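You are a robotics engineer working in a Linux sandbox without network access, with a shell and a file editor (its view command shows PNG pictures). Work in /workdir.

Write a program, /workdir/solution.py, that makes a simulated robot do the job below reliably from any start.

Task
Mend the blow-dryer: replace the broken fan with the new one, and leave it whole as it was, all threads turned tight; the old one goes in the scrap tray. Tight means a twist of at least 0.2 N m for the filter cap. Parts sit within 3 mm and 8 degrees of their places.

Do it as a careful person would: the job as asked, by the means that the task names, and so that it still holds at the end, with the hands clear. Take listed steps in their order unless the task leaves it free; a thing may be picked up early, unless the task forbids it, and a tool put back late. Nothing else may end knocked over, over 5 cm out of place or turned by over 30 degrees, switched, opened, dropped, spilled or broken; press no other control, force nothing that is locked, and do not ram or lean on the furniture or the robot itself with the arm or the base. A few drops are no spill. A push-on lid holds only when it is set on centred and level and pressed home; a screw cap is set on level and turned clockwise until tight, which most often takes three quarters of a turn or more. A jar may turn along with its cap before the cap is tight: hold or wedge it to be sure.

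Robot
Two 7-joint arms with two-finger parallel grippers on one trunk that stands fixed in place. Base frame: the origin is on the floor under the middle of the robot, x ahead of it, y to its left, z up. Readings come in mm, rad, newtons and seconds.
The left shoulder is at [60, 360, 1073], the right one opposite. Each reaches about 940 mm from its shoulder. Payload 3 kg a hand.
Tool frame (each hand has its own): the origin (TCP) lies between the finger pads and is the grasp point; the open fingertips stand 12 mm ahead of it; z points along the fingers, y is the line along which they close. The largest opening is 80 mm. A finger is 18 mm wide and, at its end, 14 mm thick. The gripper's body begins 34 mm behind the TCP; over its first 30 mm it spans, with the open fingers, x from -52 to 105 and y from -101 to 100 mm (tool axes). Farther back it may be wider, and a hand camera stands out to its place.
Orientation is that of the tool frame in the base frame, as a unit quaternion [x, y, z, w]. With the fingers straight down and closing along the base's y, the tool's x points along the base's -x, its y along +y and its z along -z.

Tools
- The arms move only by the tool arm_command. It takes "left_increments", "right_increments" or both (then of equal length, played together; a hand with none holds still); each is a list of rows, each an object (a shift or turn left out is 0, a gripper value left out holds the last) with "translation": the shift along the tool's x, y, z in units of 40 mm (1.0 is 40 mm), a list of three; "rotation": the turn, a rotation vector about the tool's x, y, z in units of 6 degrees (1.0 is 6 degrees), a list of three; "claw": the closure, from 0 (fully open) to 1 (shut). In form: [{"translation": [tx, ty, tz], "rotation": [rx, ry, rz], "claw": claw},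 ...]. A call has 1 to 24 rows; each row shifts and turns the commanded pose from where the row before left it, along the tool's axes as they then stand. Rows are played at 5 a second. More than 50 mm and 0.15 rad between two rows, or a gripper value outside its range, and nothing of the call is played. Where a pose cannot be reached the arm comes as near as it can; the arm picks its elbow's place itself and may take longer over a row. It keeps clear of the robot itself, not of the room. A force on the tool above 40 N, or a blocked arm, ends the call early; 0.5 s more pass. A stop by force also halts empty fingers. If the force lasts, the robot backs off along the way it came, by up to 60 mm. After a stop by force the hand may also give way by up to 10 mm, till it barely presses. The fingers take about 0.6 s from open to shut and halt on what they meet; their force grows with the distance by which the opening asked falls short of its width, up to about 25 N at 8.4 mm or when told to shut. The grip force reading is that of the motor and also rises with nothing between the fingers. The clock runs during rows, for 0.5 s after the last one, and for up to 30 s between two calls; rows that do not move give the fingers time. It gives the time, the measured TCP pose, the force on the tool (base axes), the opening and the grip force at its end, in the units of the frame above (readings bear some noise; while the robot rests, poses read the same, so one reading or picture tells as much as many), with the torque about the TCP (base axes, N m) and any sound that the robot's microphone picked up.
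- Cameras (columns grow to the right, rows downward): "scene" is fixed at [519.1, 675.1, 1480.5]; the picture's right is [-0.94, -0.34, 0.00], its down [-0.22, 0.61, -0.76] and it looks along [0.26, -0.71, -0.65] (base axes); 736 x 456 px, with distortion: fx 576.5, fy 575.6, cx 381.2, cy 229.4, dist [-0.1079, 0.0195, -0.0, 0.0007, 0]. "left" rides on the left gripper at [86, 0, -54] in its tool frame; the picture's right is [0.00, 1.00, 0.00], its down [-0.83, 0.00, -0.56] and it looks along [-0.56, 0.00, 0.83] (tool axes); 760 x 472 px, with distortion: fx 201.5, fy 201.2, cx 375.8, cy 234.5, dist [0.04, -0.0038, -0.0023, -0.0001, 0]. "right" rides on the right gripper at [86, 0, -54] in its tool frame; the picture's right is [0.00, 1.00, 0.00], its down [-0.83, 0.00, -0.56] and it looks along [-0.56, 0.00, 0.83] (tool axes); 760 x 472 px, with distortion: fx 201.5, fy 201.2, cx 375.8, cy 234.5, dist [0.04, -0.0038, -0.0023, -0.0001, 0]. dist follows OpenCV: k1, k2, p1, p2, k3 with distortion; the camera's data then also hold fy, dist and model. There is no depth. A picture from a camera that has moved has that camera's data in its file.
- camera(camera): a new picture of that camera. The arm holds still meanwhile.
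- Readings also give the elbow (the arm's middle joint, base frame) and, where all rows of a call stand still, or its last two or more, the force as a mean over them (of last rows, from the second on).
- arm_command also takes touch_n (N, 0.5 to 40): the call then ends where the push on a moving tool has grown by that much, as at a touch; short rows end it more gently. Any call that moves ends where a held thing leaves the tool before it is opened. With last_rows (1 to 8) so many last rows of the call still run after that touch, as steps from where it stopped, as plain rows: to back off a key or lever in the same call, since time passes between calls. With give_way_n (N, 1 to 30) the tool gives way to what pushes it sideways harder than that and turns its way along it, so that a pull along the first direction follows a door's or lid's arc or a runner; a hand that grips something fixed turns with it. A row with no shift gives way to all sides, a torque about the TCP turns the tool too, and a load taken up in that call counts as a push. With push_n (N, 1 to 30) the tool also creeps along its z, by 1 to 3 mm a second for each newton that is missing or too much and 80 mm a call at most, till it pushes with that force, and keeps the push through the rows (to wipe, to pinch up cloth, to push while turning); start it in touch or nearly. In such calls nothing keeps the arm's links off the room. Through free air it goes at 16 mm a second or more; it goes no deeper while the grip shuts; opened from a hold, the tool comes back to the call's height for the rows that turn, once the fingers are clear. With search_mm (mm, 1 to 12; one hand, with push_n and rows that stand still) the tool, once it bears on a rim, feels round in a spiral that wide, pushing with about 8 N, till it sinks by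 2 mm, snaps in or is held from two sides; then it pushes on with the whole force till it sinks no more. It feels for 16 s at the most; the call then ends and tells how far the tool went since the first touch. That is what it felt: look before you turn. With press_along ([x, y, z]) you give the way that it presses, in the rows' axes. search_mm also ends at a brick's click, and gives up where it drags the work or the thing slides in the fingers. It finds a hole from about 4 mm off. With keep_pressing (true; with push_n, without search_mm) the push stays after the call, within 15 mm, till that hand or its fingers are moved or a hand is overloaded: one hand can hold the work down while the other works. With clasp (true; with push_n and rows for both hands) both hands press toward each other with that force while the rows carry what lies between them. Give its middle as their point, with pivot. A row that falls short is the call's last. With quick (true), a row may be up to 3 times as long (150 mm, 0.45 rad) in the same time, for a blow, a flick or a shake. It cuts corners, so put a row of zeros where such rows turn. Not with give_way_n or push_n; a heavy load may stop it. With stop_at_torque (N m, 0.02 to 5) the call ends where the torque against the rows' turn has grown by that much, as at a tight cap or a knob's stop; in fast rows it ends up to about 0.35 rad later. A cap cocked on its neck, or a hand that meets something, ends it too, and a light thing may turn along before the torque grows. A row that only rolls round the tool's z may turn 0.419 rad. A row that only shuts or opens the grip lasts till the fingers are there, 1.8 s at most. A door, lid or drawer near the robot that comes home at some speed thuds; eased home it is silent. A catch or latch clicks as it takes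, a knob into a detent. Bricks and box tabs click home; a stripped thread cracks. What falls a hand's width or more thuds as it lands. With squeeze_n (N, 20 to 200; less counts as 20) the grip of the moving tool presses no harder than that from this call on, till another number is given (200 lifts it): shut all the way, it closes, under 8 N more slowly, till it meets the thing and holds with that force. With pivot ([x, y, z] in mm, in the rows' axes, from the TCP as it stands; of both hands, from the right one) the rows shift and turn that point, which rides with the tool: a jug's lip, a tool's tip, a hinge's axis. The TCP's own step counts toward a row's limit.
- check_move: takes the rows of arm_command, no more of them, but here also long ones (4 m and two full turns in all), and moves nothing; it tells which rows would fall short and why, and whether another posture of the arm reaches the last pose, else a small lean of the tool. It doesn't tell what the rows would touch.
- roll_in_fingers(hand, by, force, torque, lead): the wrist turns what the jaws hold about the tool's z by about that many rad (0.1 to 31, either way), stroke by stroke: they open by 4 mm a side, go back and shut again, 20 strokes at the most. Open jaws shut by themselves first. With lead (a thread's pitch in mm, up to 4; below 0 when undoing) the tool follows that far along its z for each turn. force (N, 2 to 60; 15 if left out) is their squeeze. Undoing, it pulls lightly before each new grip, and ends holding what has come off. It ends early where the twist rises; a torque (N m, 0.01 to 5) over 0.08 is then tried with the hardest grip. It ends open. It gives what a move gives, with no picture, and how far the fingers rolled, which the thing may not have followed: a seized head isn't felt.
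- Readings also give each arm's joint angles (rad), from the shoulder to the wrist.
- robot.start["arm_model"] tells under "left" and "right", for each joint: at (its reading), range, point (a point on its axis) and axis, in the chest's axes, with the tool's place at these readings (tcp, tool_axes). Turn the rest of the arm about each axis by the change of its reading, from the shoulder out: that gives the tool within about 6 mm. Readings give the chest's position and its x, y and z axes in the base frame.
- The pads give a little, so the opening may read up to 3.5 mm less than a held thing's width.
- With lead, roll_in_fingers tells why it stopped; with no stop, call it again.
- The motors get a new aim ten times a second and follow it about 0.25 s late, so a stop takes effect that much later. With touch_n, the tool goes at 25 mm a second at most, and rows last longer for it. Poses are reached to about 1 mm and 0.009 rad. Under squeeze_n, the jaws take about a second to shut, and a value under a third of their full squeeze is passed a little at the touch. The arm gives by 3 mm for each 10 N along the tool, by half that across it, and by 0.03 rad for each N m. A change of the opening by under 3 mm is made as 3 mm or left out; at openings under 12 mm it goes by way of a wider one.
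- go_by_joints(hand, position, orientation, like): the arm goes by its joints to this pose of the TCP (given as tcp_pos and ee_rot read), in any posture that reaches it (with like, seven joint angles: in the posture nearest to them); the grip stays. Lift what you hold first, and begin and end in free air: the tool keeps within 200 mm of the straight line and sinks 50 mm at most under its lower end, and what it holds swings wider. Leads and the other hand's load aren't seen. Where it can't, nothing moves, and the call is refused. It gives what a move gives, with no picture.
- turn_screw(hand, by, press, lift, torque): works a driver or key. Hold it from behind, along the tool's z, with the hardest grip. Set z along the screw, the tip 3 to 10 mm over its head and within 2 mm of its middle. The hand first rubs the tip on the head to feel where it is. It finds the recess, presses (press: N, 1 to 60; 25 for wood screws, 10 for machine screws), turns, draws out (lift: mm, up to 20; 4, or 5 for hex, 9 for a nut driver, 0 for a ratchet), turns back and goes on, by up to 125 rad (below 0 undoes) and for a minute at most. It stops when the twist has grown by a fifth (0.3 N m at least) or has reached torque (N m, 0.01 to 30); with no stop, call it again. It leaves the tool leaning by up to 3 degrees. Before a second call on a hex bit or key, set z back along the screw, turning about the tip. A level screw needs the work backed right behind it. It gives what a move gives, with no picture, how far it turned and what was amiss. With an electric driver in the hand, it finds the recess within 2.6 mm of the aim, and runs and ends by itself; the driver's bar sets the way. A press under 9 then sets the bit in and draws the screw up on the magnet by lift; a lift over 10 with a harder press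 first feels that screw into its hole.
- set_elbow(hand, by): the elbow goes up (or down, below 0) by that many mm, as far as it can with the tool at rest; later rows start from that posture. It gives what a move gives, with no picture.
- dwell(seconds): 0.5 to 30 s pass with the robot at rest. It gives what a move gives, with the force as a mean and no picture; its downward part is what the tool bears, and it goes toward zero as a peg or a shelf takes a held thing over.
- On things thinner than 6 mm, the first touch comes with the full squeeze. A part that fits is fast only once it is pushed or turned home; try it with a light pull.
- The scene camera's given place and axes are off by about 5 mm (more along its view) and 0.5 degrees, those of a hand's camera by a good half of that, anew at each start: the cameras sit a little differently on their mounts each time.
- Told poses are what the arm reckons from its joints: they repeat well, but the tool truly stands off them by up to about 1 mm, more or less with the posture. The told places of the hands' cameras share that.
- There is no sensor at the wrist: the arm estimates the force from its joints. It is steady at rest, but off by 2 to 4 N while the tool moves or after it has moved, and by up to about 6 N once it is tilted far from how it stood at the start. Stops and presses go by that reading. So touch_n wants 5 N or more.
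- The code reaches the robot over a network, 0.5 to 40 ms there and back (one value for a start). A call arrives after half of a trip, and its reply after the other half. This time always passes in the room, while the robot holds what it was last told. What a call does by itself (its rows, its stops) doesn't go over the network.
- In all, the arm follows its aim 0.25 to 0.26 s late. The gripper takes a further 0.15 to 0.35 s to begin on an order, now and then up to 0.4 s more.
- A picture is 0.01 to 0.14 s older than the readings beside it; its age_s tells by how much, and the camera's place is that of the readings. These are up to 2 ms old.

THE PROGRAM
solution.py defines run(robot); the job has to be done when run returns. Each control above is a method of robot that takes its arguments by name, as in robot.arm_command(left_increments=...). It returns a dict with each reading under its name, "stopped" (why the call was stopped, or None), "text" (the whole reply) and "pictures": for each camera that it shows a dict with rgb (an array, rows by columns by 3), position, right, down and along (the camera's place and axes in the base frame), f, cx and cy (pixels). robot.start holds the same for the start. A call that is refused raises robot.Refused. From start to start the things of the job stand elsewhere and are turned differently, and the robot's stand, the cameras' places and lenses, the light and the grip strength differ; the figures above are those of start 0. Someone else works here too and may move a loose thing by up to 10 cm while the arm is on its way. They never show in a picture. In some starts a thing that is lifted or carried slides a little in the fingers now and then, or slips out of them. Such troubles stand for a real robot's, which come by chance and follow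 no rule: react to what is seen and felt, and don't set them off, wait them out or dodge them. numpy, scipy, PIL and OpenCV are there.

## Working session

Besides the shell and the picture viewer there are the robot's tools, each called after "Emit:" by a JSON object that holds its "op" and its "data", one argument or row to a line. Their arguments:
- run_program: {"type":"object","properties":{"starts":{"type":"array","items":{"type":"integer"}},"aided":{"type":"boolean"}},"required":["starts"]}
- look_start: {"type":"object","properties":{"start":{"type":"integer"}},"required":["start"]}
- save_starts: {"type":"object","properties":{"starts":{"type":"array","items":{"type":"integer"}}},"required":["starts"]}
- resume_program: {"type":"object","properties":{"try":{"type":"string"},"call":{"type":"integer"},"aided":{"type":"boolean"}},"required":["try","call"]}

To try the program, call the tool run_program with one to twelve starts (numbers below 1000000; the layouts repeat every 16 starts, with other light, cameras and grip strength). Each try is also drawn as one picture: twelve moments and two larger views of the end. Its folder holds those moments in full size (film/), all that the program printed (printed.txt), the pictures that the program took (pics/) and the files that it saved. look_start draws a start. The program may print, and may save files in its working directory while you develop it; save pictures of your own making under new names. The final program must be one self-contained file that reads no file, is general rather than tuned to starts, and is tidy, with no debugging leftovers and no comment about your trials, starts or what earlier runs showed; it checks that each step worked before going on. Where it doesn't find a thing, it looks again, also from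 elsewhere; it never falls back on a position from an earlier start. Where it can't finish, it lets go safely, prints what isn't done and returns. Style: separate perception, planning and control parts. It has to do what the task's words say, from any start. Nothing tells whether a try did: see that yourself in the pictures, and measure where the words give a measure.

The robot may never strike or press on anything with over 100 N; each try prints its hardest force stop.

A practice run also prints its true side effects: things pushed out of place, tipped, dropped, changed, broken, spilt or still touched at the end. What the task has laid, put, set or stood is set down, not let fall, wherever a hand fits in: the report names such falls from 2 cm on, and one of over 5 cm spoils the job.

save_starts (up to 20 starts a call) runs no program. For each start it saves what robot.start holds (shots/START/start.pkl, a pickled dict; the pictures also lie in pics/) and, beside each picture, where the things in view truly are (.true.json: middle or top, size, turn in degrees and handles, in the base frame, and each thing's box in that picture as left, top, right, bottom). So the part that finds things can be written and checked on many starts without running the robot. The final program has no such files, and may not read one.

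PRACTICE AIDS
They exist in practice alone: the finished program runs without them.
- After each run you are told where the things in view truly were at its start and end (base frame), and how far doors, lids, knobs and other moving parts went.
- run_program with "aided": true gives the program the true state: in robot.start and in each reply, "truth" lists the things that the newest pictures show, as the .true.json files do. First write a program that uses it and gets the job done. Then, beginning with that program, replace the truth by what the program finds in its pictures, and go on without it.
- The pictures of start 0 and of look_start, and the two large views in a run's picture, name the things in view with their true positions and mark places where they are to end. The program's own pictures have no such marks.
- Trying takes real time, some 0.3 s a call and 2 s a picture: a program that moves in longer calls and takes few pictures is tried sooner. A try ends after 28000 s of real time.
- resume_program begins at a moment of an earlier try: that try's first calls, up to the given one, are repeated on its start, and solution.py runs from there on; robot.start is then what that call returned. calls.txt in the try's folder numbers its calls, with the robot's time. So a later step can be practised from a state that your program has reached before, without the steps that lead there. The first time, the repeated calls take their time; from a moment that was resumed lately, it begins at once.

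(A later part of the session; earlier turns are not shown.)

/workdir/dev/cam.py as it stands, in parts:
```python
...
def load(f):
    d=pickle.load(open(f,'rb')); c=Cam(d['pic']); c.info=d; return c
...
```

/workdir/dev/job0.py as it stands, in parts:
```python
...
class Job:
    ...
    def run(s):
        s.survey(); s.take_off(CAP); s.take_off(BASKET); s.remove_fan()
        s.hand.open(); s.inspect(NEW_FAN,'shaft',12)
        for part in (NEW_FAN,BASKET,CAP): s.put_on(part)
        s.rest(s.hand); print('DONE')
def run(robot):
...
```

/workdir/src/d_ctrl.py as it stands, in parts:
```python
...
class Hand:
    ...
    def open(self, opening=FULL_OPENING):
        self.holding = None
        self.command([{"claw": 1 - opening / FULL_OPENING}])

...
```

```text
truly, at the end (base frame, mm): lint basket middle [727.0, 13.0, 883.0], turned -25.0 degrees; filter cap middle [728.0, 13.0, 884.0], turned -29.0 degrees; broken fan middle [757.0, -119.0, 756.0], turned -138.0 degrees; scrap tray top [760.0, -119.0, 744.0], turned -90.0 degrees; capacitor middle [588.0, 335.0, 750.0], turned -90.0 degrees; little pot middle [613.0, -336.0, 753.0], turned -90.0 degrees; cord inlet middle [596.0, 255.0, 750.0], turned -90.0 degrees; little pot middle [613.0, -256.0, 753.0], turned -90.0 degrees; pot lid middle [613.0, -506.0, 746.0], turned -90.0 degrees; cold shot button middle [666.0, 406.0, 750.0], turned -90.0 degrees; square lotion bottle middle [708.0, -283.0, 779.0], turned -82.0 degrees; bottom shell middle [690.0, 493.0, 771.0], turned -90.0 degrees; kit caddy middle [738.0, -421.0, 754.0], turned -90.0 degrees; little funnel middle [703.0, -216.0, 762.0], turned -90.0 degrees; top shell middle [730.0, 298.0, 763.0], turned -90.0 degrees; bottle cap middle [708.0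, -556.0, 748.0], turned -90.0 degrees
.9] tilt 0 gap 45.4
54 park True [ 0.2 -0.1  0.1]
66 hold True [ 0.2 -0.3  1. ] [0.  0.2 0.1]
67     [-2.1  0.4  9.1]
68 Pose(point=array([728.        ,  12.        , 898.42048132]), yaw=70, lean=15)
74 gripped_old inhand [  0.5   0.2 -16.6] tilt 0 gap 12.5
75    | ['heard: pop']
75 pulled [ 1.2  0.3 33. ] [ 0.6 -0.6 -1.2] [-1.8  0.6  8.7]
76 lifted_old inhand [  0.8   0.7 -16.4] tilt 1 gap 12.5
81 Pose(point=array([ 758.        , -118.        ,  773.79693352]), yaw=-40, lean=8)
83 tray_high inhand [ -0.9  -0.1 -16.2] tilt 8 gap 12.2
85 tray_low inhand [ -0.6   0.  -16. ] tilt 8 gap 12.2
86 tray True [-0.7 -0.8 -0.8]
100 fetch new fan Pose(point=array([645.        ,  60.        , 766.88052664]), yaw=-35, lean=10)
108 picked_fan inhand [ -0.4  -0.8 -14.6] tilt 0 gap 13.0
110 raised_fan inhand [  0.4   0.1 -15.1] tilt 1 gap 13.0
112 over_fan inhand [  0.2  -0.2 -13.9] tilt 0 gap 13.0
118 insert fan [0 0] True 1.1
119 inserted_fan inhand [ -0.4  -0.8 -15. ] tilt 0 gap 13.0
120    press 4.3 1.0
121    press 7.7 0.9
122    press 10.7 0.9
123    press 13.8 0.8
124    press 16.9 0.6
125    | ['heard: snap']
125    press 18.8 -0.3
126     6.2
129 {'name': 'new fan', 'centre': [729.0, 13.0, 883.0], 'size': [39.0, 39.0, 24.0], 'yaw': -91.0, 'tilt': 0, 'foot_top_z': [871.0, 895.0]}
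134 fetch lint basket Pose(point=array([585. , 152. , 768.5]), yaw=0, lean=0)
140 picked_basket inhand [ 0.6  0.  -9.7] tilt 0 gap 45.4
142 raised_basket inhand [ 0.5  0.2 -9.8] tilt 0 gap 45.4
144 over_basket inhand [ 0.7 -0.2 -9.1] tilt 0 gap 45.4
147 insert basket [0 0] True 0.0
148 inserted_basket inhand [-0.1 -0.1 -9.5] tilt 0 gap 45.4
151 {'name': 'lint basket', 'centre': [728.0, 12.0, 883.0], 'size': [46.0, 46.0, 38.0], 'yaw': -25.0, 'tilt': 0, 'foot_top_z': [864.0, 903.0]}
156 fetch filter cap Pose(point=array([614., -59., 777.]), yaw=0, lean=0)
161 picked_cap inhand [  0.   -0.6 -10.7] tilt 0 gap 58.3
163 raised_cap inhand [ -0.3   0.1 -10.3] tilt 0 gap 58.3
165 over_cap inhand [ -0.8  -0.5 -11. ] tilt 0 gap 58.3
171 insert cap [0 0] True 5.9
172 inserted_cap inhand [ -0.6   0.1 -10.9] tilt 0 gap 58.3
173    | ['fingers rolled: 12.427', 'strokes: 6', 'stopped: the twist at the wrist rose to the torque asked for']
173 tight Pose(point=array([727.9,  13.3, 895.5]), yaw=np.float64(-139.397164513539), lean=np.float64(-0.11926242889807527))
176 {'name': 'filter cap', 'centre': [728.0, 13.0, 884.0], 'size': [59.0, 59.0, 52.0], 'yaw': -29.0, 'tilt': 0, 'foot_top_z': [858.0, 910.0]}
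DONE

start 10: the program ran to its end; ended at 86 s after 33 calls; force stops 0; side effects: none; picture: runs/018_start10/film.png
truly, at the start (base frame, mm): new fan middle [687.0, -9.0, 752.0], turned -83.0 degrees; filter cap middle [778.0, -88.0, 884.0], turned -25.0 degrees; scrap tray top [808.0, -218.0, 744.0], turned -90.0 degrees; capacitor middle [638.0, 235.0, 750.0], turned -90.0 degrees; switch block middle [646.0, 307.0, 750.0], turned -90.0 degrees; cold shot button middle [716.0, 307.0, 750.0], turned -90.0 degrees; cord inlet middle [646.0, 155.0, 750.0], turned -90.0 degrees; top shell middle [780.0, 198.0, 763.0], turned -90.0 degrees; bottom shell middle [740.0, 393.0, 771.0], turned -90.0 degrees; mouth grille middle [732.0, 520.0, 761.0], turned 0.0 degrees; blow-dryer body middle [800.0, -42.0, 813.0], turned -25.0 degrees; travel dryer leaflet middle [985.0, 395.0, 873.0], turned -90.0 degrees; little pot middle [663.0, -356.0, 753.0], turned -90.0 degrees; heater middle [828.0, 530.0, 760.0], turned -180.0 degrees
truly, at the end (base frame, mm): lint basket middle [779.0, -88.0, 883.0], turned -24.0 degrees; new fan middle [687.0, -9.0, 752.0], turned -83.0 degrees; filter cap middle [779.0, -88.0, 890.0], turned 20.0 degrees; scrap tray top [808.0, -218.0, 744.0], turned -90.0 degrees; blow-dryer body middle [800.0, -42.0, 813.0], turned -24.0 degrees; dryer repair leaflet middle [992.0, -79.0, 873.0], turned -91.0 degrees; scrap tray middle [808.0, -218.0, 753.0], turned -90.0 degrees; little funnel middle [753.0, -316.0, 762.0], turned -90.0 degrees; square shampoo bottle middle [838.0, -316.0, 779.0], turned -82.0 degrees; switch block middle [646.0, 307.0, 750.0], turned -90.0 degrees; capacitor middle [638.0, 235.0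, 750.0], turned -90.0 degrees; cord inlet middle [646.0, 155.0, 750.0], turned -90.0 degrees; square lotion bottle middle [758.0, -383.0, 779.0], turned -82.0 degrees; square spray bottle middle [838.0, -383.0, 779.0], turned -82.0 degrees; top shell middle [780.0, 198.0, 763.0], turned -90.0 degrees; little pot middle [663.0, -356.0, 753.0], turned -90.0 degrees
26 gripped_cap inhand [ -0.2   0.  -10.7] tilt 0 gap 58.4
27    | ['fingers rolled: -13.439', 'strokes: 5', 'stopped: it has come off its thread and is still held']
27 cap off Pose(point=array([778.7, -88.8, 905.5]), yaw=np.float64(229.54347522154487), lean=np.float64(0.5041955322889106)) 58.6
28    | ['stopped in row 5 (right hand): the held thing left the tool; the commanded pose is now the measured one']
TROUBLE the filter cap slipped out of the fingers
left Pose(point=array([ 480.1,  379.1, 1049.4]), yaw=np.float64(-0.11470611204379476), lean=np.float64(0.1147063409961238)) 80.0
right Pose(point=array([778.6, -88.8, 955.3]), yaw=np.float64(229.5415803127643), lean=np.float64(0.41618781463294574)) 42.4
{'name': 'filter cap', 'centre': [779.0, -88.0, 890.0], 'size': [59.0, 59.0, 52.0], 'yaw': 20.0, 'tilt': 0, 'foot_top_z': [864.0, 916.0]}

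start 11: the program ran to its end; ended at 235 s after 165 calls; force stops 0; side effects: none; picture: runs/018_start11/film.png
truly, at the start (base frame, mm): lint basket middle [728.0, 62.0, 883.0], turned -25.0 degrees; new fan middle [670.0, 233.0, 752.0], turned -92.0 degrees; filter cap middle [728.0, 62.0, 884.0], turned -25.0 degrees; scrap tray top [614.0, 75.0, 744.0], turned -7.0 degrees; little funnel middle [703.0, -166.0, 762.0], turned -90.0 degrees; little pot middle [613.0, -206.0, 753.0], turned -90.0 degrees; capacitor middle [588.0, 385.0, 750.0], turned -90.0 degrees; square lotion bottle middle [708.0, -233.0, 779.0], turned -82.0 degrees; blow-dryer body middle [750.0, 108.0, 813.0], turned -25.0 degrees; cord inlet middle [596.0, 305.0, 750.0], turned -90.0 degrees; switch block middle [596.0, 457.0, 750.0], turned -90.0 degrees; square shampoo bottle middle [788.0, -166.0, 779.0], turned -82.0 degrees; little pot middle [613.0, -286.0, 753.0], turned -90.0 degrees; cold shot button middle [666.0, 456.0, 750.0], turned -90.0 degrees; scrap tray middle [614.0, 75.0, 753.0], turned -7.0 degrees; square spray bottle middle [788.0, -233.0, 779.0], turned -82.0 degrees
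truly, at the end (base frame, mm): lint basket middle [729.0, 63.0, 883.0], turned -64.0 degrees; filter cap middle [612.0, -83.0, 766.0], turned -30.0 degrees; broken fan middle [614.0, 75.0, 756.0], turned -56.0 degrees; scrap tray top [614.0, 75.0, 744.0], turned -7.0 degrees; little funnel middle [703.0, -166.0, 762.0], turned -90.0 degrees; blow-dryer body middle [750.0, 108.0, 813.0], turned -25.0 degrees; little pot middle [613.0, -206.0, 753.0], turned -90.0 degrees; square lotion bottle middle [708.0, -233.0, 779.0], turned -82.0 degrees; scrap tray middle [614.0, 75.0, 753.0], turned -7.0 degrees; square shampoo bottle middle [788.0, -166.0, 779.0], turned -82.0 degrees; little pot middle [613.0, -286.0, 753.0], turned -90.0 degrees; square spray bottle middle [788.0, -233.0, 779.0], turned -82.0 degrees; pot lid middle [613.0, -456.0, 746.0], turned -90.0 degrees; dryer repair leaflet middle [935.0, 62.0, 873.0], turned -90.0 degrees; kit caddy middle [738.0, -371.0, 754.0], turned -90.0 degrees; bottle cap middle [708.0, -506.0, 748.0], turned -90.0 degrees
0.8 -0.2 -8.7] tilt 1 gap 45.4
51 carried_basket inhand [ 0.5 -0.5 -8.1] tilt 0 gap 45.4
52 park True [ 0.  -0.1 -0.5]
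64 hold True [-0.2  0.7  1.1] [ 1.  -0.2  2. ]
65     [-1.4 -0.1 12. ]
66 Pose(point=array([728.        ,  62.        , 898.42048132]), yaw=70, lean=15)
72 gripped_old inhand [ -0.6  -0.2 -16. ] tilt 0 gap 13.0
73    | ['heard: pop']
73 pulled [-0.7 -0.1 32.2] [-0.4 -1.8 -1.6] [-1.8 -0.9 12.2]
74 lifted_old inhand [ -0.3   0.1 -16.6] tilt 1 gap 12.6
79 Pose(point=array([614.        ,  75.        , 771.42048132]), yaw=40, lean=15)
81 tray_high inhand [  0.1   0.6 -16.6] tilt 1 gap 13.0
83 tray_low inhand [  0.1   0.  -16.1] tilt 1 gap 13.0
84 tray True [-0.6  0.   1.2]
98 fetch new fan Pose(point=array([670. , 233. , 765.5]), yaw=-80, lean=0)
105 picked_fan inhand [  0.2   0.2 -13.4] tilt 1 gap 13.0
107 raised_fan inhand [  0.3   1.  -13.4] tilt 1 gap 13.0
109 over_fan inhand [  0.    0.5 -13.1] tilt 1 gap 13.0
111 insert fan [0 0] True 1.4
112 inserted_fan inhand [  0.3   0.  -12.9] tilt 1 gap 13.0
113    press 4.8 1.2
114    press 8.1 1.2
115    press 11.7 1.1
116    press 14.8 0.9
117    | ['heard: snap']
117    press 16.0 0.2
118     5.0
121 {'name': 'new fan', 'centre': [729.0, 62.0, 883.0], 'size': [39.0, 39.0, 24.0], 'yaw': -91.0, 'tilt': 0, 'foot_top_z': [871.0, 895.0]}
126 fetch lint basket Pose(point=array([734. , -59. , 768.5]), yaw=-45, lean=0)
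131 picked_basket inhand [-0.8  0.5 -9. ] tilt 0 gap 45.4
133 raised_basket inhand [-0.7  0.  -8.3] tilt 0 gap 45.4
135 over_basket inhand [-1.1  0.5 -8.8] tilt 0 gap 45.4
141 insert basket [0 0] True -0.6
142 inserted_basket inhand [-0.6  0.8 -8.9] tilt 0 gap 45.4
145 {'name': 'lint basket', 'centre': [729.0, 63.0, 883.0], 'size': [46.0, 46.0, 38.0], 'yaw': -64.0, 'tilt': 0, 'foot_top_z': [864.0, 903.0]}
150 fetch filter cap Pose(point=array([613., -78., 777.]), yaw=0, lean=0)
159 picked_cap inhand [ -0.2   0.3 -11.7] tilt 0 gap 58.3
160    | ['stopped in row 3 (left hand): the held thing left the tool; the commanded pose is now the measured one']
TROUBLE the filter cap slipped out of the fingers
left Pose(point=array([612.7, -78. , 816.9]), yaw=np.float64(0.22906822229071871), lean=np.float64(0.11436222494837468)) 48.2
{'name': 'filter cap', 'centre': [612.0, -83.0, 766.0], 'size': [59.0, 59.0, 52.0], 'yaw': -30.0, 'tilt': 0, 'foot_top_z': [740.0, 792.0]}
right Pose(point=array([ 481. , -377.9, 1052.6]), yaw=np.float64(0.0003437774272937869), lean=np.float64(-0.11459461483512863)) 22.7

start 12: the program ran to its end; ended at 307 s after 181 calls; force stops 0; side effects: none; picture: runs/018_start12/film.png
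truly, at the start (base frame, mm): new fan middle [631.0, 63.0, 752.0], turned -57.0 degrees; filter cap middle [778.0, 62.0, 884.0], turned -25.0 degrees; scrap tray top [808.0, -68.0, 744.0], turned -90.0 degrees; little pot middle [663.0, -206.0, 753.0], turned -90.0 degrees; little pot middle [663.0, -286.0, 753.0], turned -90.0 degrees; square lotion bottle middle [758.0, -233.0, 779.0], turned -82.0 degrees; little funnel middle [753.0, -166.0, 762.0], turned -90.0 degrees; square spray bottle middle [838.0, -233.0, 779.0], turned -82.0 degrees; square shampoo bottle middle [838.0, -166.0, 779.0], turned -82.0 degrees; cord inlet middle [646.0, 305.0, 750.0], turned -90.0 degrees; blow-dryer body middle [800.0, 108.0, 813.0], turned -25.0 degrees; kit caddy middle [788.0, -371.0, 754.0], turned -90.0 degrees; pot lid middle [663.0, -456.0, 746.0], turned -90.0 degrees; capacitor middle [638.0, 385.0, 750.0], turned -90.0 degrees; scrap tray middle [808.0, -68.0, 753.0], turned -90.0 degrees; top shell middle [780.0, 348.0, 763.0], turned -90.0 degrees
truly, at the end (base frame, mm): lint basket middle [777.0, 62.0, 883.0], turned -24.0 degrees; filter cap middle [778.0, 62.0, 884.0], turned -26.0 degrees; broken fan middle [805.0, -71.0, 756.0], turned -36.0 degrees; scrap tray top [809.0, -67.0, 744.0], turned -90.0 degrees; capacitor middle [638.0, 385.0, 750.0], turned -90.0 degrees; cord inlet middle [646.0, 305.0, 750.0], turned -90.0 degrees; pot lid middle [663.0, -456.0, 746.0], turned -90.0 degrees; little pot middle [663.0, -286.0, 753.0], turned -90.0 degrees; cold shot button middle [716.0, 456.0, 750.0], turned -90.0 degrees; little pot middle [663.0, -206.0, 753.0], turned -90.0 degrees; square lotion bottle middle [758.0, -233.0, 779.0], turned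 -82.0 degrees; kit caddy middle [788.0, -371.0, 754.0], turned -90.0 degrees; bottle cap middle [758.0, -506.0, 748.0], turned -90.0 degrees; bottom shell middle [740.0, 543.0, 771.0], turned -90.0 degrees; top shell middle [780.0, 348.0, 763.0], turned -90.0 degrees; little funnel middle [753.0, -166.0, 762.0], turned -90.0 degrees
sket inhand [ 0.5  0.2 -8.9] tilt 0 gap 45.4
50 park True [ 0.3 -0.4 -0.3]
62 hold True [ 0.2 -0.3  1.6] [-2.5  0.2  2.1]
63     [-5.4  0.6 11.1]
64 Pose(point=array([778.       ,  62.       , 898.9976656]), yaw=70, lean=22)
70 gripped_old inhand [  0.7   0.7 -16.8] tilt 0 gap 12.6
71    | ['heard: pop']
71 pulled [-0.2 -1.  33. ] [ 1.3  1.7 -1.3] [-4.4 -0.7 11.1]
72 lifted_old inhand [  1.2   1.  -17. ] tilt 0 gap 12.6
77 Pose(point=array([808.        , -68.        , 776.71514256]), yaw=60, lean=8)
79 tray_high inhand [ -0.8  -3.5 -16.7] tilt 14 gap 12.6
81 tray_low inhand [ -0.7  -2.9 -16.7] tilt 14 gap 12.6
82 tray True [-0.3  0.2 -0.6]
96 fetch new fan Pose(point=array([631. ,  63. , 765.5]), yaw=5, lean=0)
105 picked_fan inhand [ -0.5   0.7 -13.6] tilt 0 gap 12.9
107 raised_fan inhand [ -0.5  -0.1 -13.2] tilt 0 gap 12.9
109 over_fan inhand [  0.2   0.2 -13.5] tilt 1 gap 12.9
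115 insert fan [0 0] True 1.5
116 inserted_fan inhand [ -0.4   0.2 -13. ] tilt 0 gap 12.9
117    press 1.0 1.2
118    press 4.1 1.2
119    press 7.0 1.1
120    press 10.2 1.1
121    press 13.3 0.8
122    | ['heard: snap']
122    press 14.2 -0.2
123     4.5
126 {'name': 'new fan', 'centre': [779.0, 62.0, 883.0], 'size': [39.0, 39.0, 24.0], 'yaw': -57.0, 'tilt': 0, 'foot_top_z': [871.0, 895.0]}
131 fetch lint basket Pose(point=array([663. , -38. , 768.5]), yaw=0, lean=0)
140 picked_basket inhand [ 0.2  0.1 -9.2] tilt 0 gap 45.4
142 raised_basket inhand [ 0.9  0.8 -8.9] tilt 0 gap 45.4
144 over_basket inhand [ 1.   0.6 -8.9] tilt 0 gap 45.4
150 insert basket [0 0] True -0.3
151 inserted_basket inhand [ 0.6 -0.2 -9.2] tilt 0 gap 45.4
154 {'name': 'lint basket', 'centre': [778.0, 62.0, 883.0], 'size': [46.0, 46.0, 38.0], 'yaw': -25.0, 'tilt': 0, 'foot_top_z': [864.0, 903.0]}
159 fetch filter cap Pose(point=array([693., 162., 777.]), yaw=0, lean=0)
168 picked_cap inhand [  0.6   0.6 -11.2] tilt 0 gap 58.5
170 raised_cap inhand [  0.5   0.4 -10.9] tilt 1 gap 58.5
172 over_cap inhand [  1.1   0.4 -11.8] tilt 0 gap 58.5
175 insert cap [0 0] True 6.6
176 inserted_cap inhand [  0.7   0.3 -11.6] tilt 0 gap 58.5
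177    | ['fingers rolled: 12.706', 'strokes: 6', 'stopped: the twist at the wrist rose to the torque asked for']
177 tight Pose(point=array([776.3,  59.9, 895. ]), yaw=np.float64(-139.03446757584243), lean=np.float64(-0.20045420347543325))
180 {'name': 'filter cap', 'centre': [778.0, 62.0, 884.0], 'size': [59.0, 59.0, 52.0], 'yaw': -26.0, 'tilt': 0, 'foot_top_z': [858.0, 910.0]}
DONE

start 13: the program ran to its end; ended at 312 s after 176 calls; force stops 0; side effects: none; picture: runs/018_start13/film.png
truly, at the start (base frame, mm): new fan middle [708.0, 249.0, 752.0], turned -74.0 degrees; filter cap middle [778.0, 112.0, 884.0], turned -25.0 degrees; scrap tray top [808.0, -18.0, 744.0], turned -90.0 degrees; little pot middle [663.0, -156.0, 753.0], turned -90.0 degrees; little funnel middle [753.0, -116.0, 762.0], turned -90.0 degrees; little pot middle [663.0, -236.0, 753.0], turned -90.0 degrees; square lotion bottle middle [758.0, -183.0, 779.0], turned -82.0 degrees; square shampoo bottle middle [838.0, -116.0, 779.0], turned -82.0 degrees; square spray bottle middle [838.0, -183.0, 779.0], turned -82.0 degrees; scrap tray middle [808.0, -18.0, 753.0], turned -90.0 degrees; blow-dryer body middle [800.0, 158.0, 813.0], turned -25.0 degrees; kit caddy middle [788.0, -321.0, 754.0], turned -90.0 degrees; cord inlet middle [646.0, 355.0, 750.0], turned -90.0 degrees; pot lid middle [663.0, -406.0, 746.0], turned -90.0 degrees; capacitor middle [638.0, 435.0, 750.0], turned -90.0 degrees
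truly, at the end (base frame, mm): lint basket middle [778.0, 113.0, 883.0], turned -64.0 degrees; filter cap middle [778.0, 112.0, 884.0], turned -27.0 degrees; broken fan middle [809.0, -33.0, 756.0], turned -96.0 degrees; scrap tray top [809.0, -18.0, 744.0], turned -90.0 degrees; capacitor middle [638.0, 435.0, 750.0], turned -90.0 degrees; cord inlet middle [646.0, 355.0, 750.0], turned -90.0 degrees; pot lid middle [663.0, -406.0, 746.0], turned -90.0 degrees; switch block middle [646.0, 506.0, 750.0], turned -90.0 degrees; little pot middle [663.0, -236.0, 753.0], turned -90.0 degrees; cold shot button middle [716.0, 506.0, 750.0], turned -90.0 degrees; little pot middle [663.0, -156.0, 753.0], turned -90.0 degrees; bottle cap middle [758.0, -456.0, 748.0], turned -90.0 degrees; kit caddy middle [788.0, -321.0, 754.0], turned -90.0 degrees; top shell middle [780.0, 398.0, 763.0], turned -90.0 degrees; square lotion bottle middle [758.0, -183.0, 779.0], turned -82.0 degrees
asket inhand [-0.6 -0.5 -8.8] tilt 1 gap 45.4
57 park True [ 0.5 -0.3 -0.3]
69 hold True [-0.1  0.8  1.2] [0.8 1.  1.2]
70     [ 0.6 -0.4  4.8]
71 Pose(point=array([778.        , 112.        , 899.32061518]), yaw=70, lean=28)
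77 gripped_old inhand [ -0.5   0.7 -16.7] tilt 0 gap 12.7
78    | ['heard: pop']
78 pulled [ 0.1 -0.7 31.6] [-1.   0.   0.3] [-0.5  1.3  9.8]
79 lifted_old inhand [ -0.1   1.7 -16.9] tilt 0 gap 12.7
84 Pose(point=array([808.        , -33.        , 772.32061518]), yaw=0, lean=28)
86 tray_high inhand [  0.5   0.1 -16.8] tilt 0 gap 12.7
88 tray_low inhand [  0.7   0.5 -16.9] tilt 0 gap 12.7
89 tray True [0.4 0.1 0.2]
103 fetch new fan Pose(point=array([708. , 249. , 765.5]), yaw=-60, lean=0)
108 picked_fan inhand [ -0.6   0.1 -13.3] tilt 0 gap 13.0
110 raised_fan inhand [  0.    0.1 -13.2] tilt 0 gap 13.0
112 over_fan inhand [ -0.4   0.2 -13.7] tilt 0 gap 13.0
117 insert fan [0 0] True 1.3
118 inserted_fan inhand [ -0.2   0.  -13.8] tilt 0 gap 13.0
119    press 5.9 1.1
120    press 9.6 1.1
121    press 12.8 1.1
122    press 15.7 1.0
123    press 18.7 0.9
124    | ['heard: snap']
124    press 20.1 0.0
125     5.5
128 {'name': 'new fan', 'centre': [778.0, 112.0, 883.0], 'size': [39.0, 39.0, 24.0], 'yaw': -74.0, 'tilt': 0, 'foot_top_z': [871.0, 895.0]}
133 fetch lint basket Pose(point=array([634. , 181. , 768.5]), yaw=-25, lean=0)
140 picked_basket inhand [-0.7  0.2 -9.2] tilt 0 gap 45.1
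142 raised_basket inhand [-0.4 -0.6 -8.4] tilt 1 gap 45.1
144 over_basket inhand [-0.3  0.2 -9.3] tilt 0 gap 45.1
146 insert basket [0 0] True -0.2
147 inserted_basket inhand [-0.3 -0.2 -9.3] tilt 0 gap 45.1
150 {'name': 'lint basket', 'centre': [779.0, 112.0, 883.0], 'size': [46.0, 46.0, 38.0], 'yaw': -65.0, 'tilt': 0, 'foot_top_z': [864.0, 903.0]}
155 fetch filter cap Pose(point=array([652.,  72., 777.]), yaw=0, lean=0)
160 picked_cap inhand [  0.8   0.2 -10.3] tilt 0 gap 58.3
162 raised_cap inhand [-0.4 -0.6 -9.7] tilt 0 gap 58.3
164 over_cap inhand [ -0.3  -0.6 -10.2] tilt 0 gap 58.3
170 insert cap [0 0] True 5.8
171 inserted_cap inhand [  0.7  -0.5 -10.8] tilt 0 gap 58.3
172    | ['fingers rolled: 12.706', 'strokes: 6', 'stopped: the twist at the wrist rose to the torque asked for']
172 tight Pose(point=array([777.2, 113.6, 895.9]), yaw=np.float64(-140.99616332643998), lean=np.float64(-0.6411266396740009))
175 {'name': 'filter cap', 'centre': [778.0, 112.0, 884.0], 'size': [59.0, 59.0, 52.0], 'yaw': -27.0, 'tilt': 0, 'foot_top_z': [858.0, 910.0]}
DONE
```

```bash
cd /workdir; for d in runs/0{18,19,2?}_*; do echo "== $d"; grep -E "TROUBLE|MOVED|DONE|check|insert |Error|\|" $d/printed.txt | cut -c1-230; done
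```

```text
== runs/018_start10
27    | ['fingers rolled: -13.439', 'strokes: 5', 'stopped: it has come off its thread and is still held']
28    | ['stopped in row 5 (right hand): the held thing left the tool; the commanded pose is now the measured one']
TROUBLE the filter cap slipped out of the fingers
== runs/018_start11
28    | ['fingers rolled: -13.963', 'strokes: 5', 'stopped: it has come off its thread and is still held']
73    | ['heard: pop']
111 insert fan [0 0] True 1.4
117    | ['heard: snap']
141 insert basket [0 0] True -0.6
160    | ['stopped in row 3 (left hand): the held thing left the tool; the commanded pose is now the measured one']
TROUBLE the filter cap slipped out of the fingers
== runs/018_start12
26    | ['fingers rolled: -13.963', 'strokes: 5', 'stopped: it has come off its thread and is still held']
71    | ['heard: pop']
115 insert fan [0 0] True 1.5
122    | ['heard: snap']
150 insert basket [0 0] True -0.3
175 insert cap [0 0] True 6.6
177    | ['fingers rolled: 12.706', 'strokes: 6', 'stopped: the twist at the wrist rose to the torque asked for']
DONE
== runs/018_start13
30    | ['fingers rolled: -14.137', 'strokes: 6', 'stopped: it has come off its thread and is still held']
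78    | ['heard: pop']
117 insert fan [0 0] True 1.3
124    | ['heard: snap']
146 insert basket [0 0] True -0.2
170 insert cap [0 0] True 5.8
172    | ['fingers rolled: 12.706', 'strokes: 6', 'stopped: the twist at the wrist rose to the torque asked for']
DONE
== runs/018_start2
29    | ['fingers rolled: -13.963', 'strokes: 5', 'stopped: it has come off its thread and is still held']
77    | ['heard: pop']
120 insert fan [0 0] True 2.3
127    | ['heard: snap']
150 insert basket [0 0] True -0.9
170 insert cap [0 0] True 6.0
172    | ['fingers rolled: 12.427', 'strokes: 6', 'stopped: the twist at the wrist rose to the torque asked for']
DONE
== runs/018_start3
26    | ['fingers rolled: -13.963', 'strokes: 5', 'stopped: it has come off its thread and is still held']
71    | ['heard: pop']
96 MOVED new fan [-4. 24.  0.]
99 MOVED new fan [-7. 41.  0.]
116 insert fan [0 0] True 1.4
124    | ['heard: snap']
149 insert basket [0 0] True 0.4
172 insert cap [0 0] True 6.1
174    | ['fingers rolled: 12.549', 'strokes: 6', 'stopped: the twist at the wrist rose to the torque asked for']
DONE
== runs/018_start4
27    | ['fingers rolled: -13.439', 'strokes: 5', 'stopped: it has come off its thread and is still held']
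77    | ['heard: pop']
120 insert fan [0 0] True 1.3
128    | ['heard: snap']
TROUBLE touched [-0.9  0.2  4.9]
== runs/018_start5
28    | ['fingers rolled: -13.963', 'strokes: 5', 'stopped: it has come off its thread and is still held']
75    | ['heard: pop']
119 insert fan [0 0] True 1.1
126    | ['heard: snap']
152 insert basket [0 0] True -1.0
178 insert cap [0 0] True 6.0
180    | ['fingers rolled: 12.706', 'strokes: 6', 'stopped: the twist at the wrist rose to the torque asked for']
DONE
== runs/018_start6
26    | ['fingers rolled: -13.963', 'strokes: 5', 'stopped: it has come off its thread and is still held']
75    | ['heard: pop']
119 insert fan [0 0] True 0.8
127    | ['heard: snap']
152 insert basket [0 0] True 0.5
172 insert cap [0 0] True 6.4
174    | ['fingers rolled: 12.444', 'strokes: 6', 'stopped: the twist at the wrist rose to the torque asked for']
DONE
== runs/018_start7
26    | ['fingers rolled: -13.963', 'strokes: 5', 'stopped: it has come off its thread and is still held']
72    | ['heard: pop']
109 insert fan [0 0] True 1.0
116    | ['heard: snap']
138 insert basket [0 0] True 0.4
162 insert cap [0 0] True 6.3
164    | ['fingers rolled: 12.444', 'strokes: 6', 'stopped: the twist at the wrist rose to the torque asked for']
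DONE
== runs/018_start8
29    | ['fingers rolled: -13.963', 'strokes: 5', 'stopped: it has come off its thread and is still held']
75    | ['heard: pop']
115 insert fan [0 0] True 1.2
122    | ['heard: snap']
144 insert basket [0 0] True -0.2
166 insert cap [0 0] True 6.3
168    | ['fingers rolled: 12.444', 'strokes: 6', 'stopped: the twist at the wrist rose to the torque asked for']
DONE
== runs/018_start9
26    | ['fingers rolled: -13.963', 'strokes: 5', 'stopped: it has come off its thread and is still held']
75    | ['heard: pop']
118 insert fan [0 0] True 1.1
125    | ['heard: snap']
147 insert basket [0 0] True 0.0
171 insert cap [0 0] True 5.9
173    | ['fingers rolled: 12.427', 'strokes: 6', 'stopped: the twist at the wrist rose to the torque asked for']
DONE
== runs/019_*
== runs/02?_*grep: runs/019_*/printed.txt: No such file or directory
grep: runs/02?_*/printed.txt: No such file or directory
```

```bash
cd /workdir
ls runs/018_start3 | tr '\n' ' '; ls runs/018_start3/pics | grep png | tr '\n' ' '; du -sh runs; df -h /workdir | tail -1
```

```text
003_wide.pkl 004_wide.pkl 007_survey.pkl 009_survey.pkl 012_survey.pkl 014_survey.pkl 016_survey.pkl 019_seated_cap.pkl 021_seated_cap.pkl 025_gripped_cap.pkl 028_lifted_cap.pkl 031_carried_cap.pkl 035_parked_cap.pkl 038_seated_basket.pkl 040_seated_basket.pkl 044_gripped_basket.pkl 046_lifted_basket.pkl 049_carried_basket.pkl 053_parked_basket.pkl 055_seated_old.pkl 057_seated_old.pkl 067_pull.pkl 070_gripped_old.pkl 072_lifted_old.pkl 079_tray_high.pkl 081_tray_low.pkl 085_tray_done.pkl 089_shaft.pkl 091_shaft.pkl 094_fetch_high_fan.pkl 096_fetch_low_fan.pkl 099_fetch_high_fan.pkl 102_fetch_high_fan.pkl 104_fetch_low_fan.pkl 110_picked_fan.pkl 112_raised_fan.pkl 114_over_fan.pkl 117_inserted_fan.pkl 128_fitted_fan.pkl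 131_fetch_high_basket.pkl 133_fetch_low_basket.pkl 142_picked_basket.pkl 144_raised_basket.pkl 146_over_basket.pkl 150_inserted_basket.pkl 153_fitted_basket.pkl 156_fetch_high_cap.pkl 158_fetch_low_cap.pkl 166_picked_cap.pkl 168_raised_cap.pkl 170_over_cap.pkl 173_inserted_cap.pkl 177_fitted_cap.pkl calls.txt film film.png pics printed.txt solution.py 000_left.png 000_right.png 000_scene.png 003_left.png 004_right.png 008_right.png 010_right.png 014_left.png 016_left.png 018_left.png 022_left.png 024_left.png 029_left.png 033_left.png 037_left.png 041_left.png 045_left.png 047_left.png 052_left.png 054_left.png 058_left.png 062_left.png 065_left.png 067_left.png 079_right.png 082_right.png 084_right.png 093_right.png 095_right.png 099_right.png 104_left.png 106_left.png 110_left.png 112_left.png 115_left.png 118_left.png 120_left.png 127_left.png 129_left.png 131_left.png 134_left.png 146_left.png 150_left.png 152_left.png 161_left.png 163_left.png 166_left.png 170_left.png 173_left.png 176_left.png 178_left.png 187_left.png 189_left.png 191_left.png 195_left.png 200_left.png 520M	runs
/dev/vda        252G  2.0G   80G   3% /
```

```bash
cd /workdir; cat > dev/data.py <<'E'
import glob,pickle,os,cv2,numpy as np
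from scipy.spatial.transform import Rotation as Rot
class Shot:
    def __init__(s,f,png):
        d=pickle.load(open(f,'rb')); s.__dict__.update(d); s.png=png; s.run=os.path.dirname(f); s.name=os.path.basename(s.run)+'/'+os.path.basename(f)[:-4]
        s.T={t['name']:t for t in (d['truth'] or []) if 'centre' in t}
        s.tray=next((t for t in (d['truth'] or []) if t['name']=='scrap tray' and 'top' in t),None)
        if s.q is not None: s.R=Rot.from_quat(s.q).as_matrix(); s.p=np.array(s.p)
    @property
    def rgb(s): return cv2.imread(s.png)[:,:,::-1]
    @property
    def picture(s): return dict(s.pic,rgb=s.rgb)
    def foot(s,name):
        t=s.T[name]; return np.array([*t['centre'][:2],t['foot_top_z'][0]])
def shots(run,*tags):
    P=sorted(glob.glob(run+'/[0-9]*.pkl'),key=lambda f:int(os.path.basename(f).split('_')[0])); G=sorted([g for g in glob.glob(run+'/pics/*.png') if '/000_' not in g],key=lambda f:int(os.path.basename(f).split('_')[0]))
    assert len(P)==len(G),(run,len(P),len(G))
    S=[Shot(f,g) for f,g in zip(P,G)]
    return [s for s in S if not tags or s.tag.startswith(tags)]
RUNS=sorted(glob.glob('/workdir/runs/01[78]_*'),key=lambda r:int(r.split('start')[-1]))
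def montage(ims,cols,out='/workdir/dev/v.png'):
    ims=list(ims)
    while len(ims)%cols: ims.append(np.zeros_like(ims[0]))
    cv2.imwrite(out,np.vstack([np.hstack(ims[i:i+cols]) for i in range(0,len(ims),cols)]))
def crop(rgb,box,sc,gamma=1.0,text=None):
    x0,y0,x1,y1=box
    im=cv2.resize(np.ascontiguousarray(rgb[y0:y1,x0:x1,::-1]).astype(np.float32),None,fx=sc,fy=sc,interpolation=cv2.INTER_CUBIC)
    im=(255*np.clip(im/255.,0,1)**gamma).astype(np.uint8)
    if text: cv2.putText(im,text,(3,14),0,0.45,(0,255,255),1)
    return im
def dots(im,uv,box,sc,col=(0,255,0),r=0):
    for p in (np.reshape(uv,(-1,2))-box[:2]+0.5)*sc-0.5:
        if np.isfinite(p).all() and np.abs(p).max()<1e4: cv2.circle(im,(int(round(p[0])),int(round(p[1]))),r,col,-1)
    return im
E
python - <<'E'
import sys; sys.path.insert(0,'dev')
from data import *
ims=[]
for run in (RUNS[0],RUNS[4]):
    S=[s for s in shots(run) if s.side=='left' and s.gap>79.5]
    A=np.array([s.rgb[270:380,225:525] for s in S]).astype(float); print(len(S))
    m=np.median(A,0)
    im=crop(m,(0,0,300,110),6,0.6)
    for x in range(230,525,10): cv2.line(im,(int((x-225+.5)*6),0),(int((x-225+.5)*6),6),(0,255,255)); cv2.putText(im,str(x),(int((x-225)*6)-10,18),0,0.35,(0,255,255))
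    for y in range(280,380,10): cv2.putText(im,'-'+str(y),(880,int((y-270+.5)*6)+4),0,0.35,(0,255,255))
    ims.append(im)
montage(ims,1)
E
```

```text
10
10
```

View /workdir/dev/v.png

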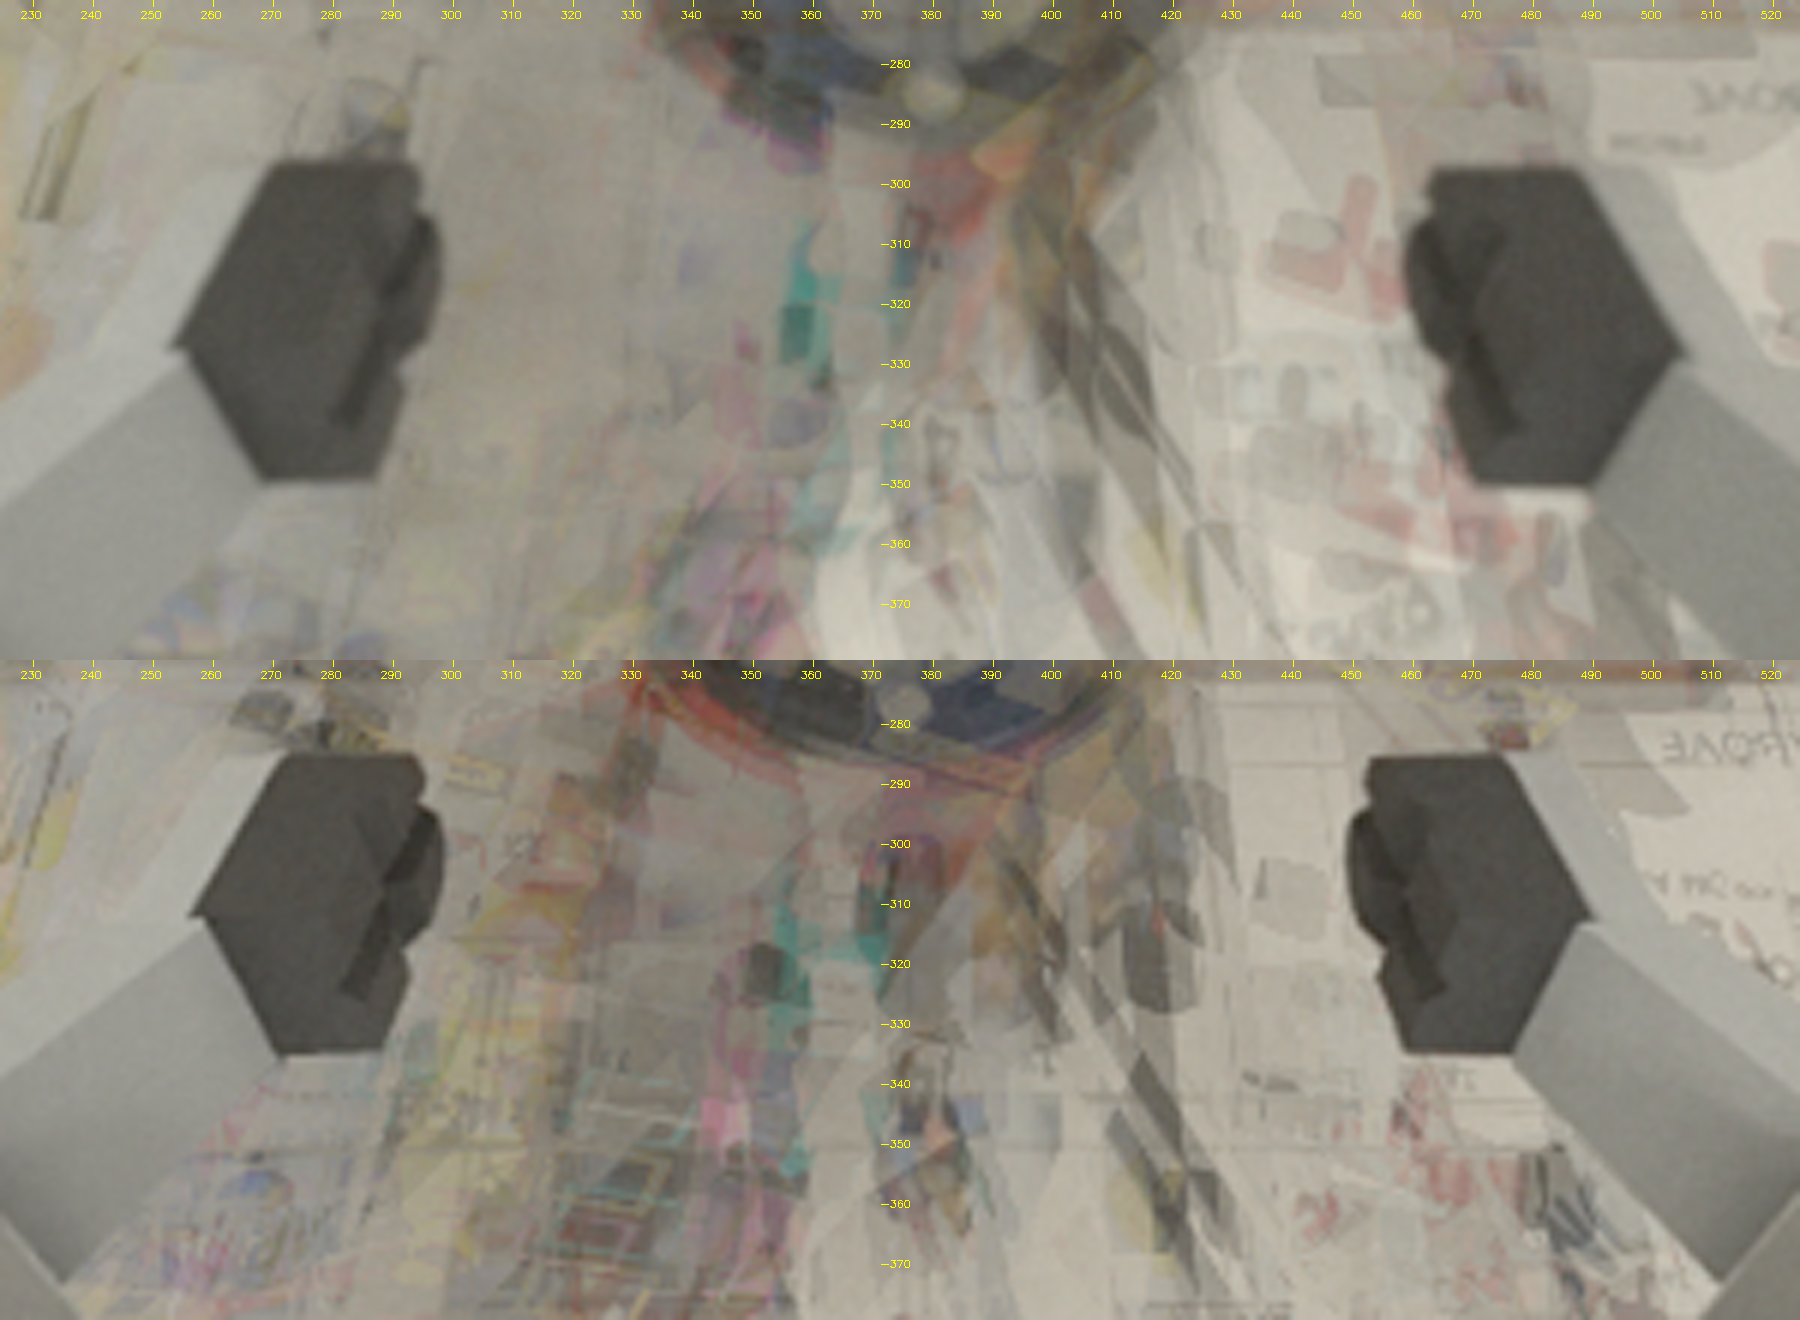

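```bash
cd /workdir; python - <<'E'
import sys; sys.path.insert(0,'dev')
from data import *
np.set_printoptions(suppress=True,linewidth=200)
for run in RUNS:
    for side in ('left','right'):
        S=[s for s in shots(run) if s.side==side]
        s=S[0]; c=s.pic
        pos=np.array([(np.array(s.pic['position'])-s.p)@s.R for s in S]); al=np.array([np.array(s.pic['along'])@s.R for s in S])
        print(run[-7:],side,c['f'],c['fy'],c['cx'],c['cy'],np.round(c['dist'],4),pos.mean(0).round(1),pos.std(0).round(2),al.mean(0).round(3),s.gap,s.rgb.shape)
E
```

```text
_start1 left 201.5 201.2 375.8 234.5 [ 0.04   -0.0038 -0.0023 -0.0001  0.    ] [ 86.9  -0.5 -54. ] [0.55 0.5  0.17] [-0.561 -0.     0.828] 79.9 (472, 760, 3)
_start1 right 201.5 201.2 375.8 234.5 [ 0.04   -0.0038 -0.0023 -0.0001  0.    ] [ 86.7   0.4 -53.9] [0.36 0.5  0.32] [-0.561 -0.     0.828] 79.9 (472, 760, 3)
_start2 left 201.5 201.2 375.8 234.5 [ 0.04   -0.0038 -0.0023 -0.0001  0.    ] [ 86.8   0.6 -54. ] [0.37 0.49 0.15] [-0.562 -0.001  0.827] 80.0 (472, 760, 3)
_start2 right 201.5 201.2 375.8 234.5 [ 0.04   -0.0038 -0.0023 -0.0001  0.    ] [ 86.2   0.6 -54. ] [0.49 0.16 0.14] [-0.562 -0.001  0.827] 80.0 (472, 760, 3)
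_start3 left 201.5 201.2 375.8 234.5 [ 0.04   -0.0038 -0.0023 -0.0001  0.    ] [ 86.5   0.7 -54. ] [0.44 0.38 0.21] [-0.562  0.001  0.827] 80.0 (472, 760, 3)
_start3 right 201.5 201.2 375.8 234.5 [ 0.04   -0.0038 -0.0023 -0.0001  0.    ] [ 86.    0.5 -53.9] [0.37 0.29 0.24] [-0.562  0.001  0.827] 80.0 (472, 760, 3)
_start4 left 201.5 201.2 375.8 234.5 [ 0.04   -0.0038 -0.0023 -0.0001  0.    ] [ 85.3  -0.7 -54. ] [0.17 0.04 0.19] [-0.563  0.001  0.827] 80.1 (472, 760, 3)
_start4 right 201.5 201.2 375.8 234.5 [ 0.04   -0.0038 -0.0023 -0.0001  0.    ] [ 86.1  -0.6 -54. ] [0.44 0.31 0.19] [-0.563  0.001  0.827] 80.1 (472, 760, 3)
_start5 left 201.5 201.2 375.8 234.5 [ 0.04   -0.0038 -0.0023 -0.0001  0.    ] [ 85.9  -0.1 -53.5] [0.39 0.48 0.17] [-0.562  0.001  0.827] 80.0 (472, 760, 3)
_start5 right 201.5 201.2 375.8 234.5 [ 0.04   -0.0038 -0.0023 -0.0001  0.    ] [ 86.3  -0.6 -54. ] [0.44 0.21 0.15] [-0.563  0.001  0.827] 80.0 (472, 760, 3)
_start6 left 201.5 201.2 375.8 234.5 [ 0.04   -0.0038 -0.0023 -0.0001  0.    ] [ 86.3  -0.7 -54. ] [0.37 0.3  0.17] [-0.562 -0.001  0.827] 80.0 (472, 760, 3)
_start6 right 201.5 201.2 375.8 234.5 [ 0.04   -0.0038 -0.0023 -0.0001  0.    ] [ 86.5  -0.3 -54.1] [0.26 0.31 0.08] [-0.562 -0.     0.827] 80.0 (472, 760, 3)
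_start7 left 201.5 201.2 375.8 234.5 [ 0.04   -0.0038 -0.0023 -0.0001  0.    ] [ 86.9  -0.4 -54. ] [0.64 0.45 0.18] [-0.563 -0.     0.827] 80.1 (472, 760, 3)
_start7 right 201.5 201.2 375.8 234.5 [ 0.04   -0.0038 -0.0023 -0.0001  0.    ] [ 86.7   0.4 -54. ] [0.41 0.46 0.19] [-0.562 -0.001  0.827] 80.1 (472, 760, 3)
_start8 left 201.5 201.2 375.8 234.5 [ 0.04   -0.0038 -0.0023 -0.0001  0.    ] [ 86.8   0.7 -54. ] [0.39 0.53 0.17] [-0.562 -0.     0.827] 80.0 (472, 760, 3)
_start8 right 201.5 201.2 375.8 234.5 [ 0.04   -0.0038 -0.0023 -0.0001  0.    ] [ 86.1   0.5 -53.8] [0.4  0.4  0.17] [-0.562  0.     0.827] 80.0 (472, 760, 3)
_start9 left 201.5 201.2 375.8 234.5 [ 0.04   -0.0038 -0.0023 -0.0001  0.    ] [ 86.8  -0.5 -54. ] [0.41 0.37 0.18] [-0.562  0.     0.827] 79.9 (472, 760, 3)
_start9 right 201.5 201.2 375.8 234.5 [ 0.04   -0.0038 -0.0023 -0.0001  0.    ] [ 86.6   0.2 -54.1] [0.23 0.51 0.17] [-0.562  0.001  0.827] 79.9 (472, 760, 3)
start10 left 201.5 201.2 375.8 234.5 [ 0.04   -0.0038 -0.0023 -0.0001  0.    ] [ 85.5   0.1 -54.3] [0.14 0.12 0.11] [-0.562 -0.     0.827] 80.0 (472, 760, 3)
start10 right 201.5 201.2 375.8 234.5 [ 0.04   -0.0038 -0.0023 -0.0001  0.    ] [ 86.1  -0.1 -54. ] [0.39 0.24 0.21] [-0.562 -0.     0.827] 80.0 (472, 760, 3)
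start11 left 201.5 201.2 375.8 234.5 [ 0.04   -0.0038 -0.0023 -0.0001  0.    ] [ 85.7   0.4 -54. ] [0.31 0.36 0.17] [-0.562  0.001  0.827] 79.9 (472, 760, 3)
start11 right 201.5 201.2 375.8 234.5 [ 0.04   -0.0038 -0.0023 -0.0001  0.    ] [ 86.1  -0.4 -54.1] [0.33 0.29 0.13] [-0.563  0.001  0.827] 79.9 (472, 760, 3)
start12 left 201.5 201.2 375.8 234.5 [ 0.04   -0.0038 -0.0023 -0.0001  0.    ] [ 87.1  -0.4 -54. ] [0.51 0.37 0.15] [-0.561 -0.     0.828] 80.1 (472, 760, 3)
start12 right 201.5 201.2 375.8 234.5 [ 0.04   -0.0038 -0.0023 -0.0001  0.    ] [ 86.6   0.6 -53.9] [0.33 0.3  0.12] [-0.562  0.     0.827] 80.1 (472, 760, 3)
start13 left 201.5 201.2 375.8 234.5 [ 0.04   -0.0038 -0.0023 -0.0001  0.    ] [ 85.6  -0.2 -54.1] [0.3  0.49 0.15] [-0.562 -0.     0.827] 79.9 (472, 760, 3)
start13 right 201.5 201.2 375.8 234.5 [ 0.04   -0.0038 -0.0023 -0.0001  0.    ] [ 86.4  -0.7 -54.1] [0.32 0.25 0.22] [-0.562 -0.     0.827] 79.9 (472, 760, 3)
```

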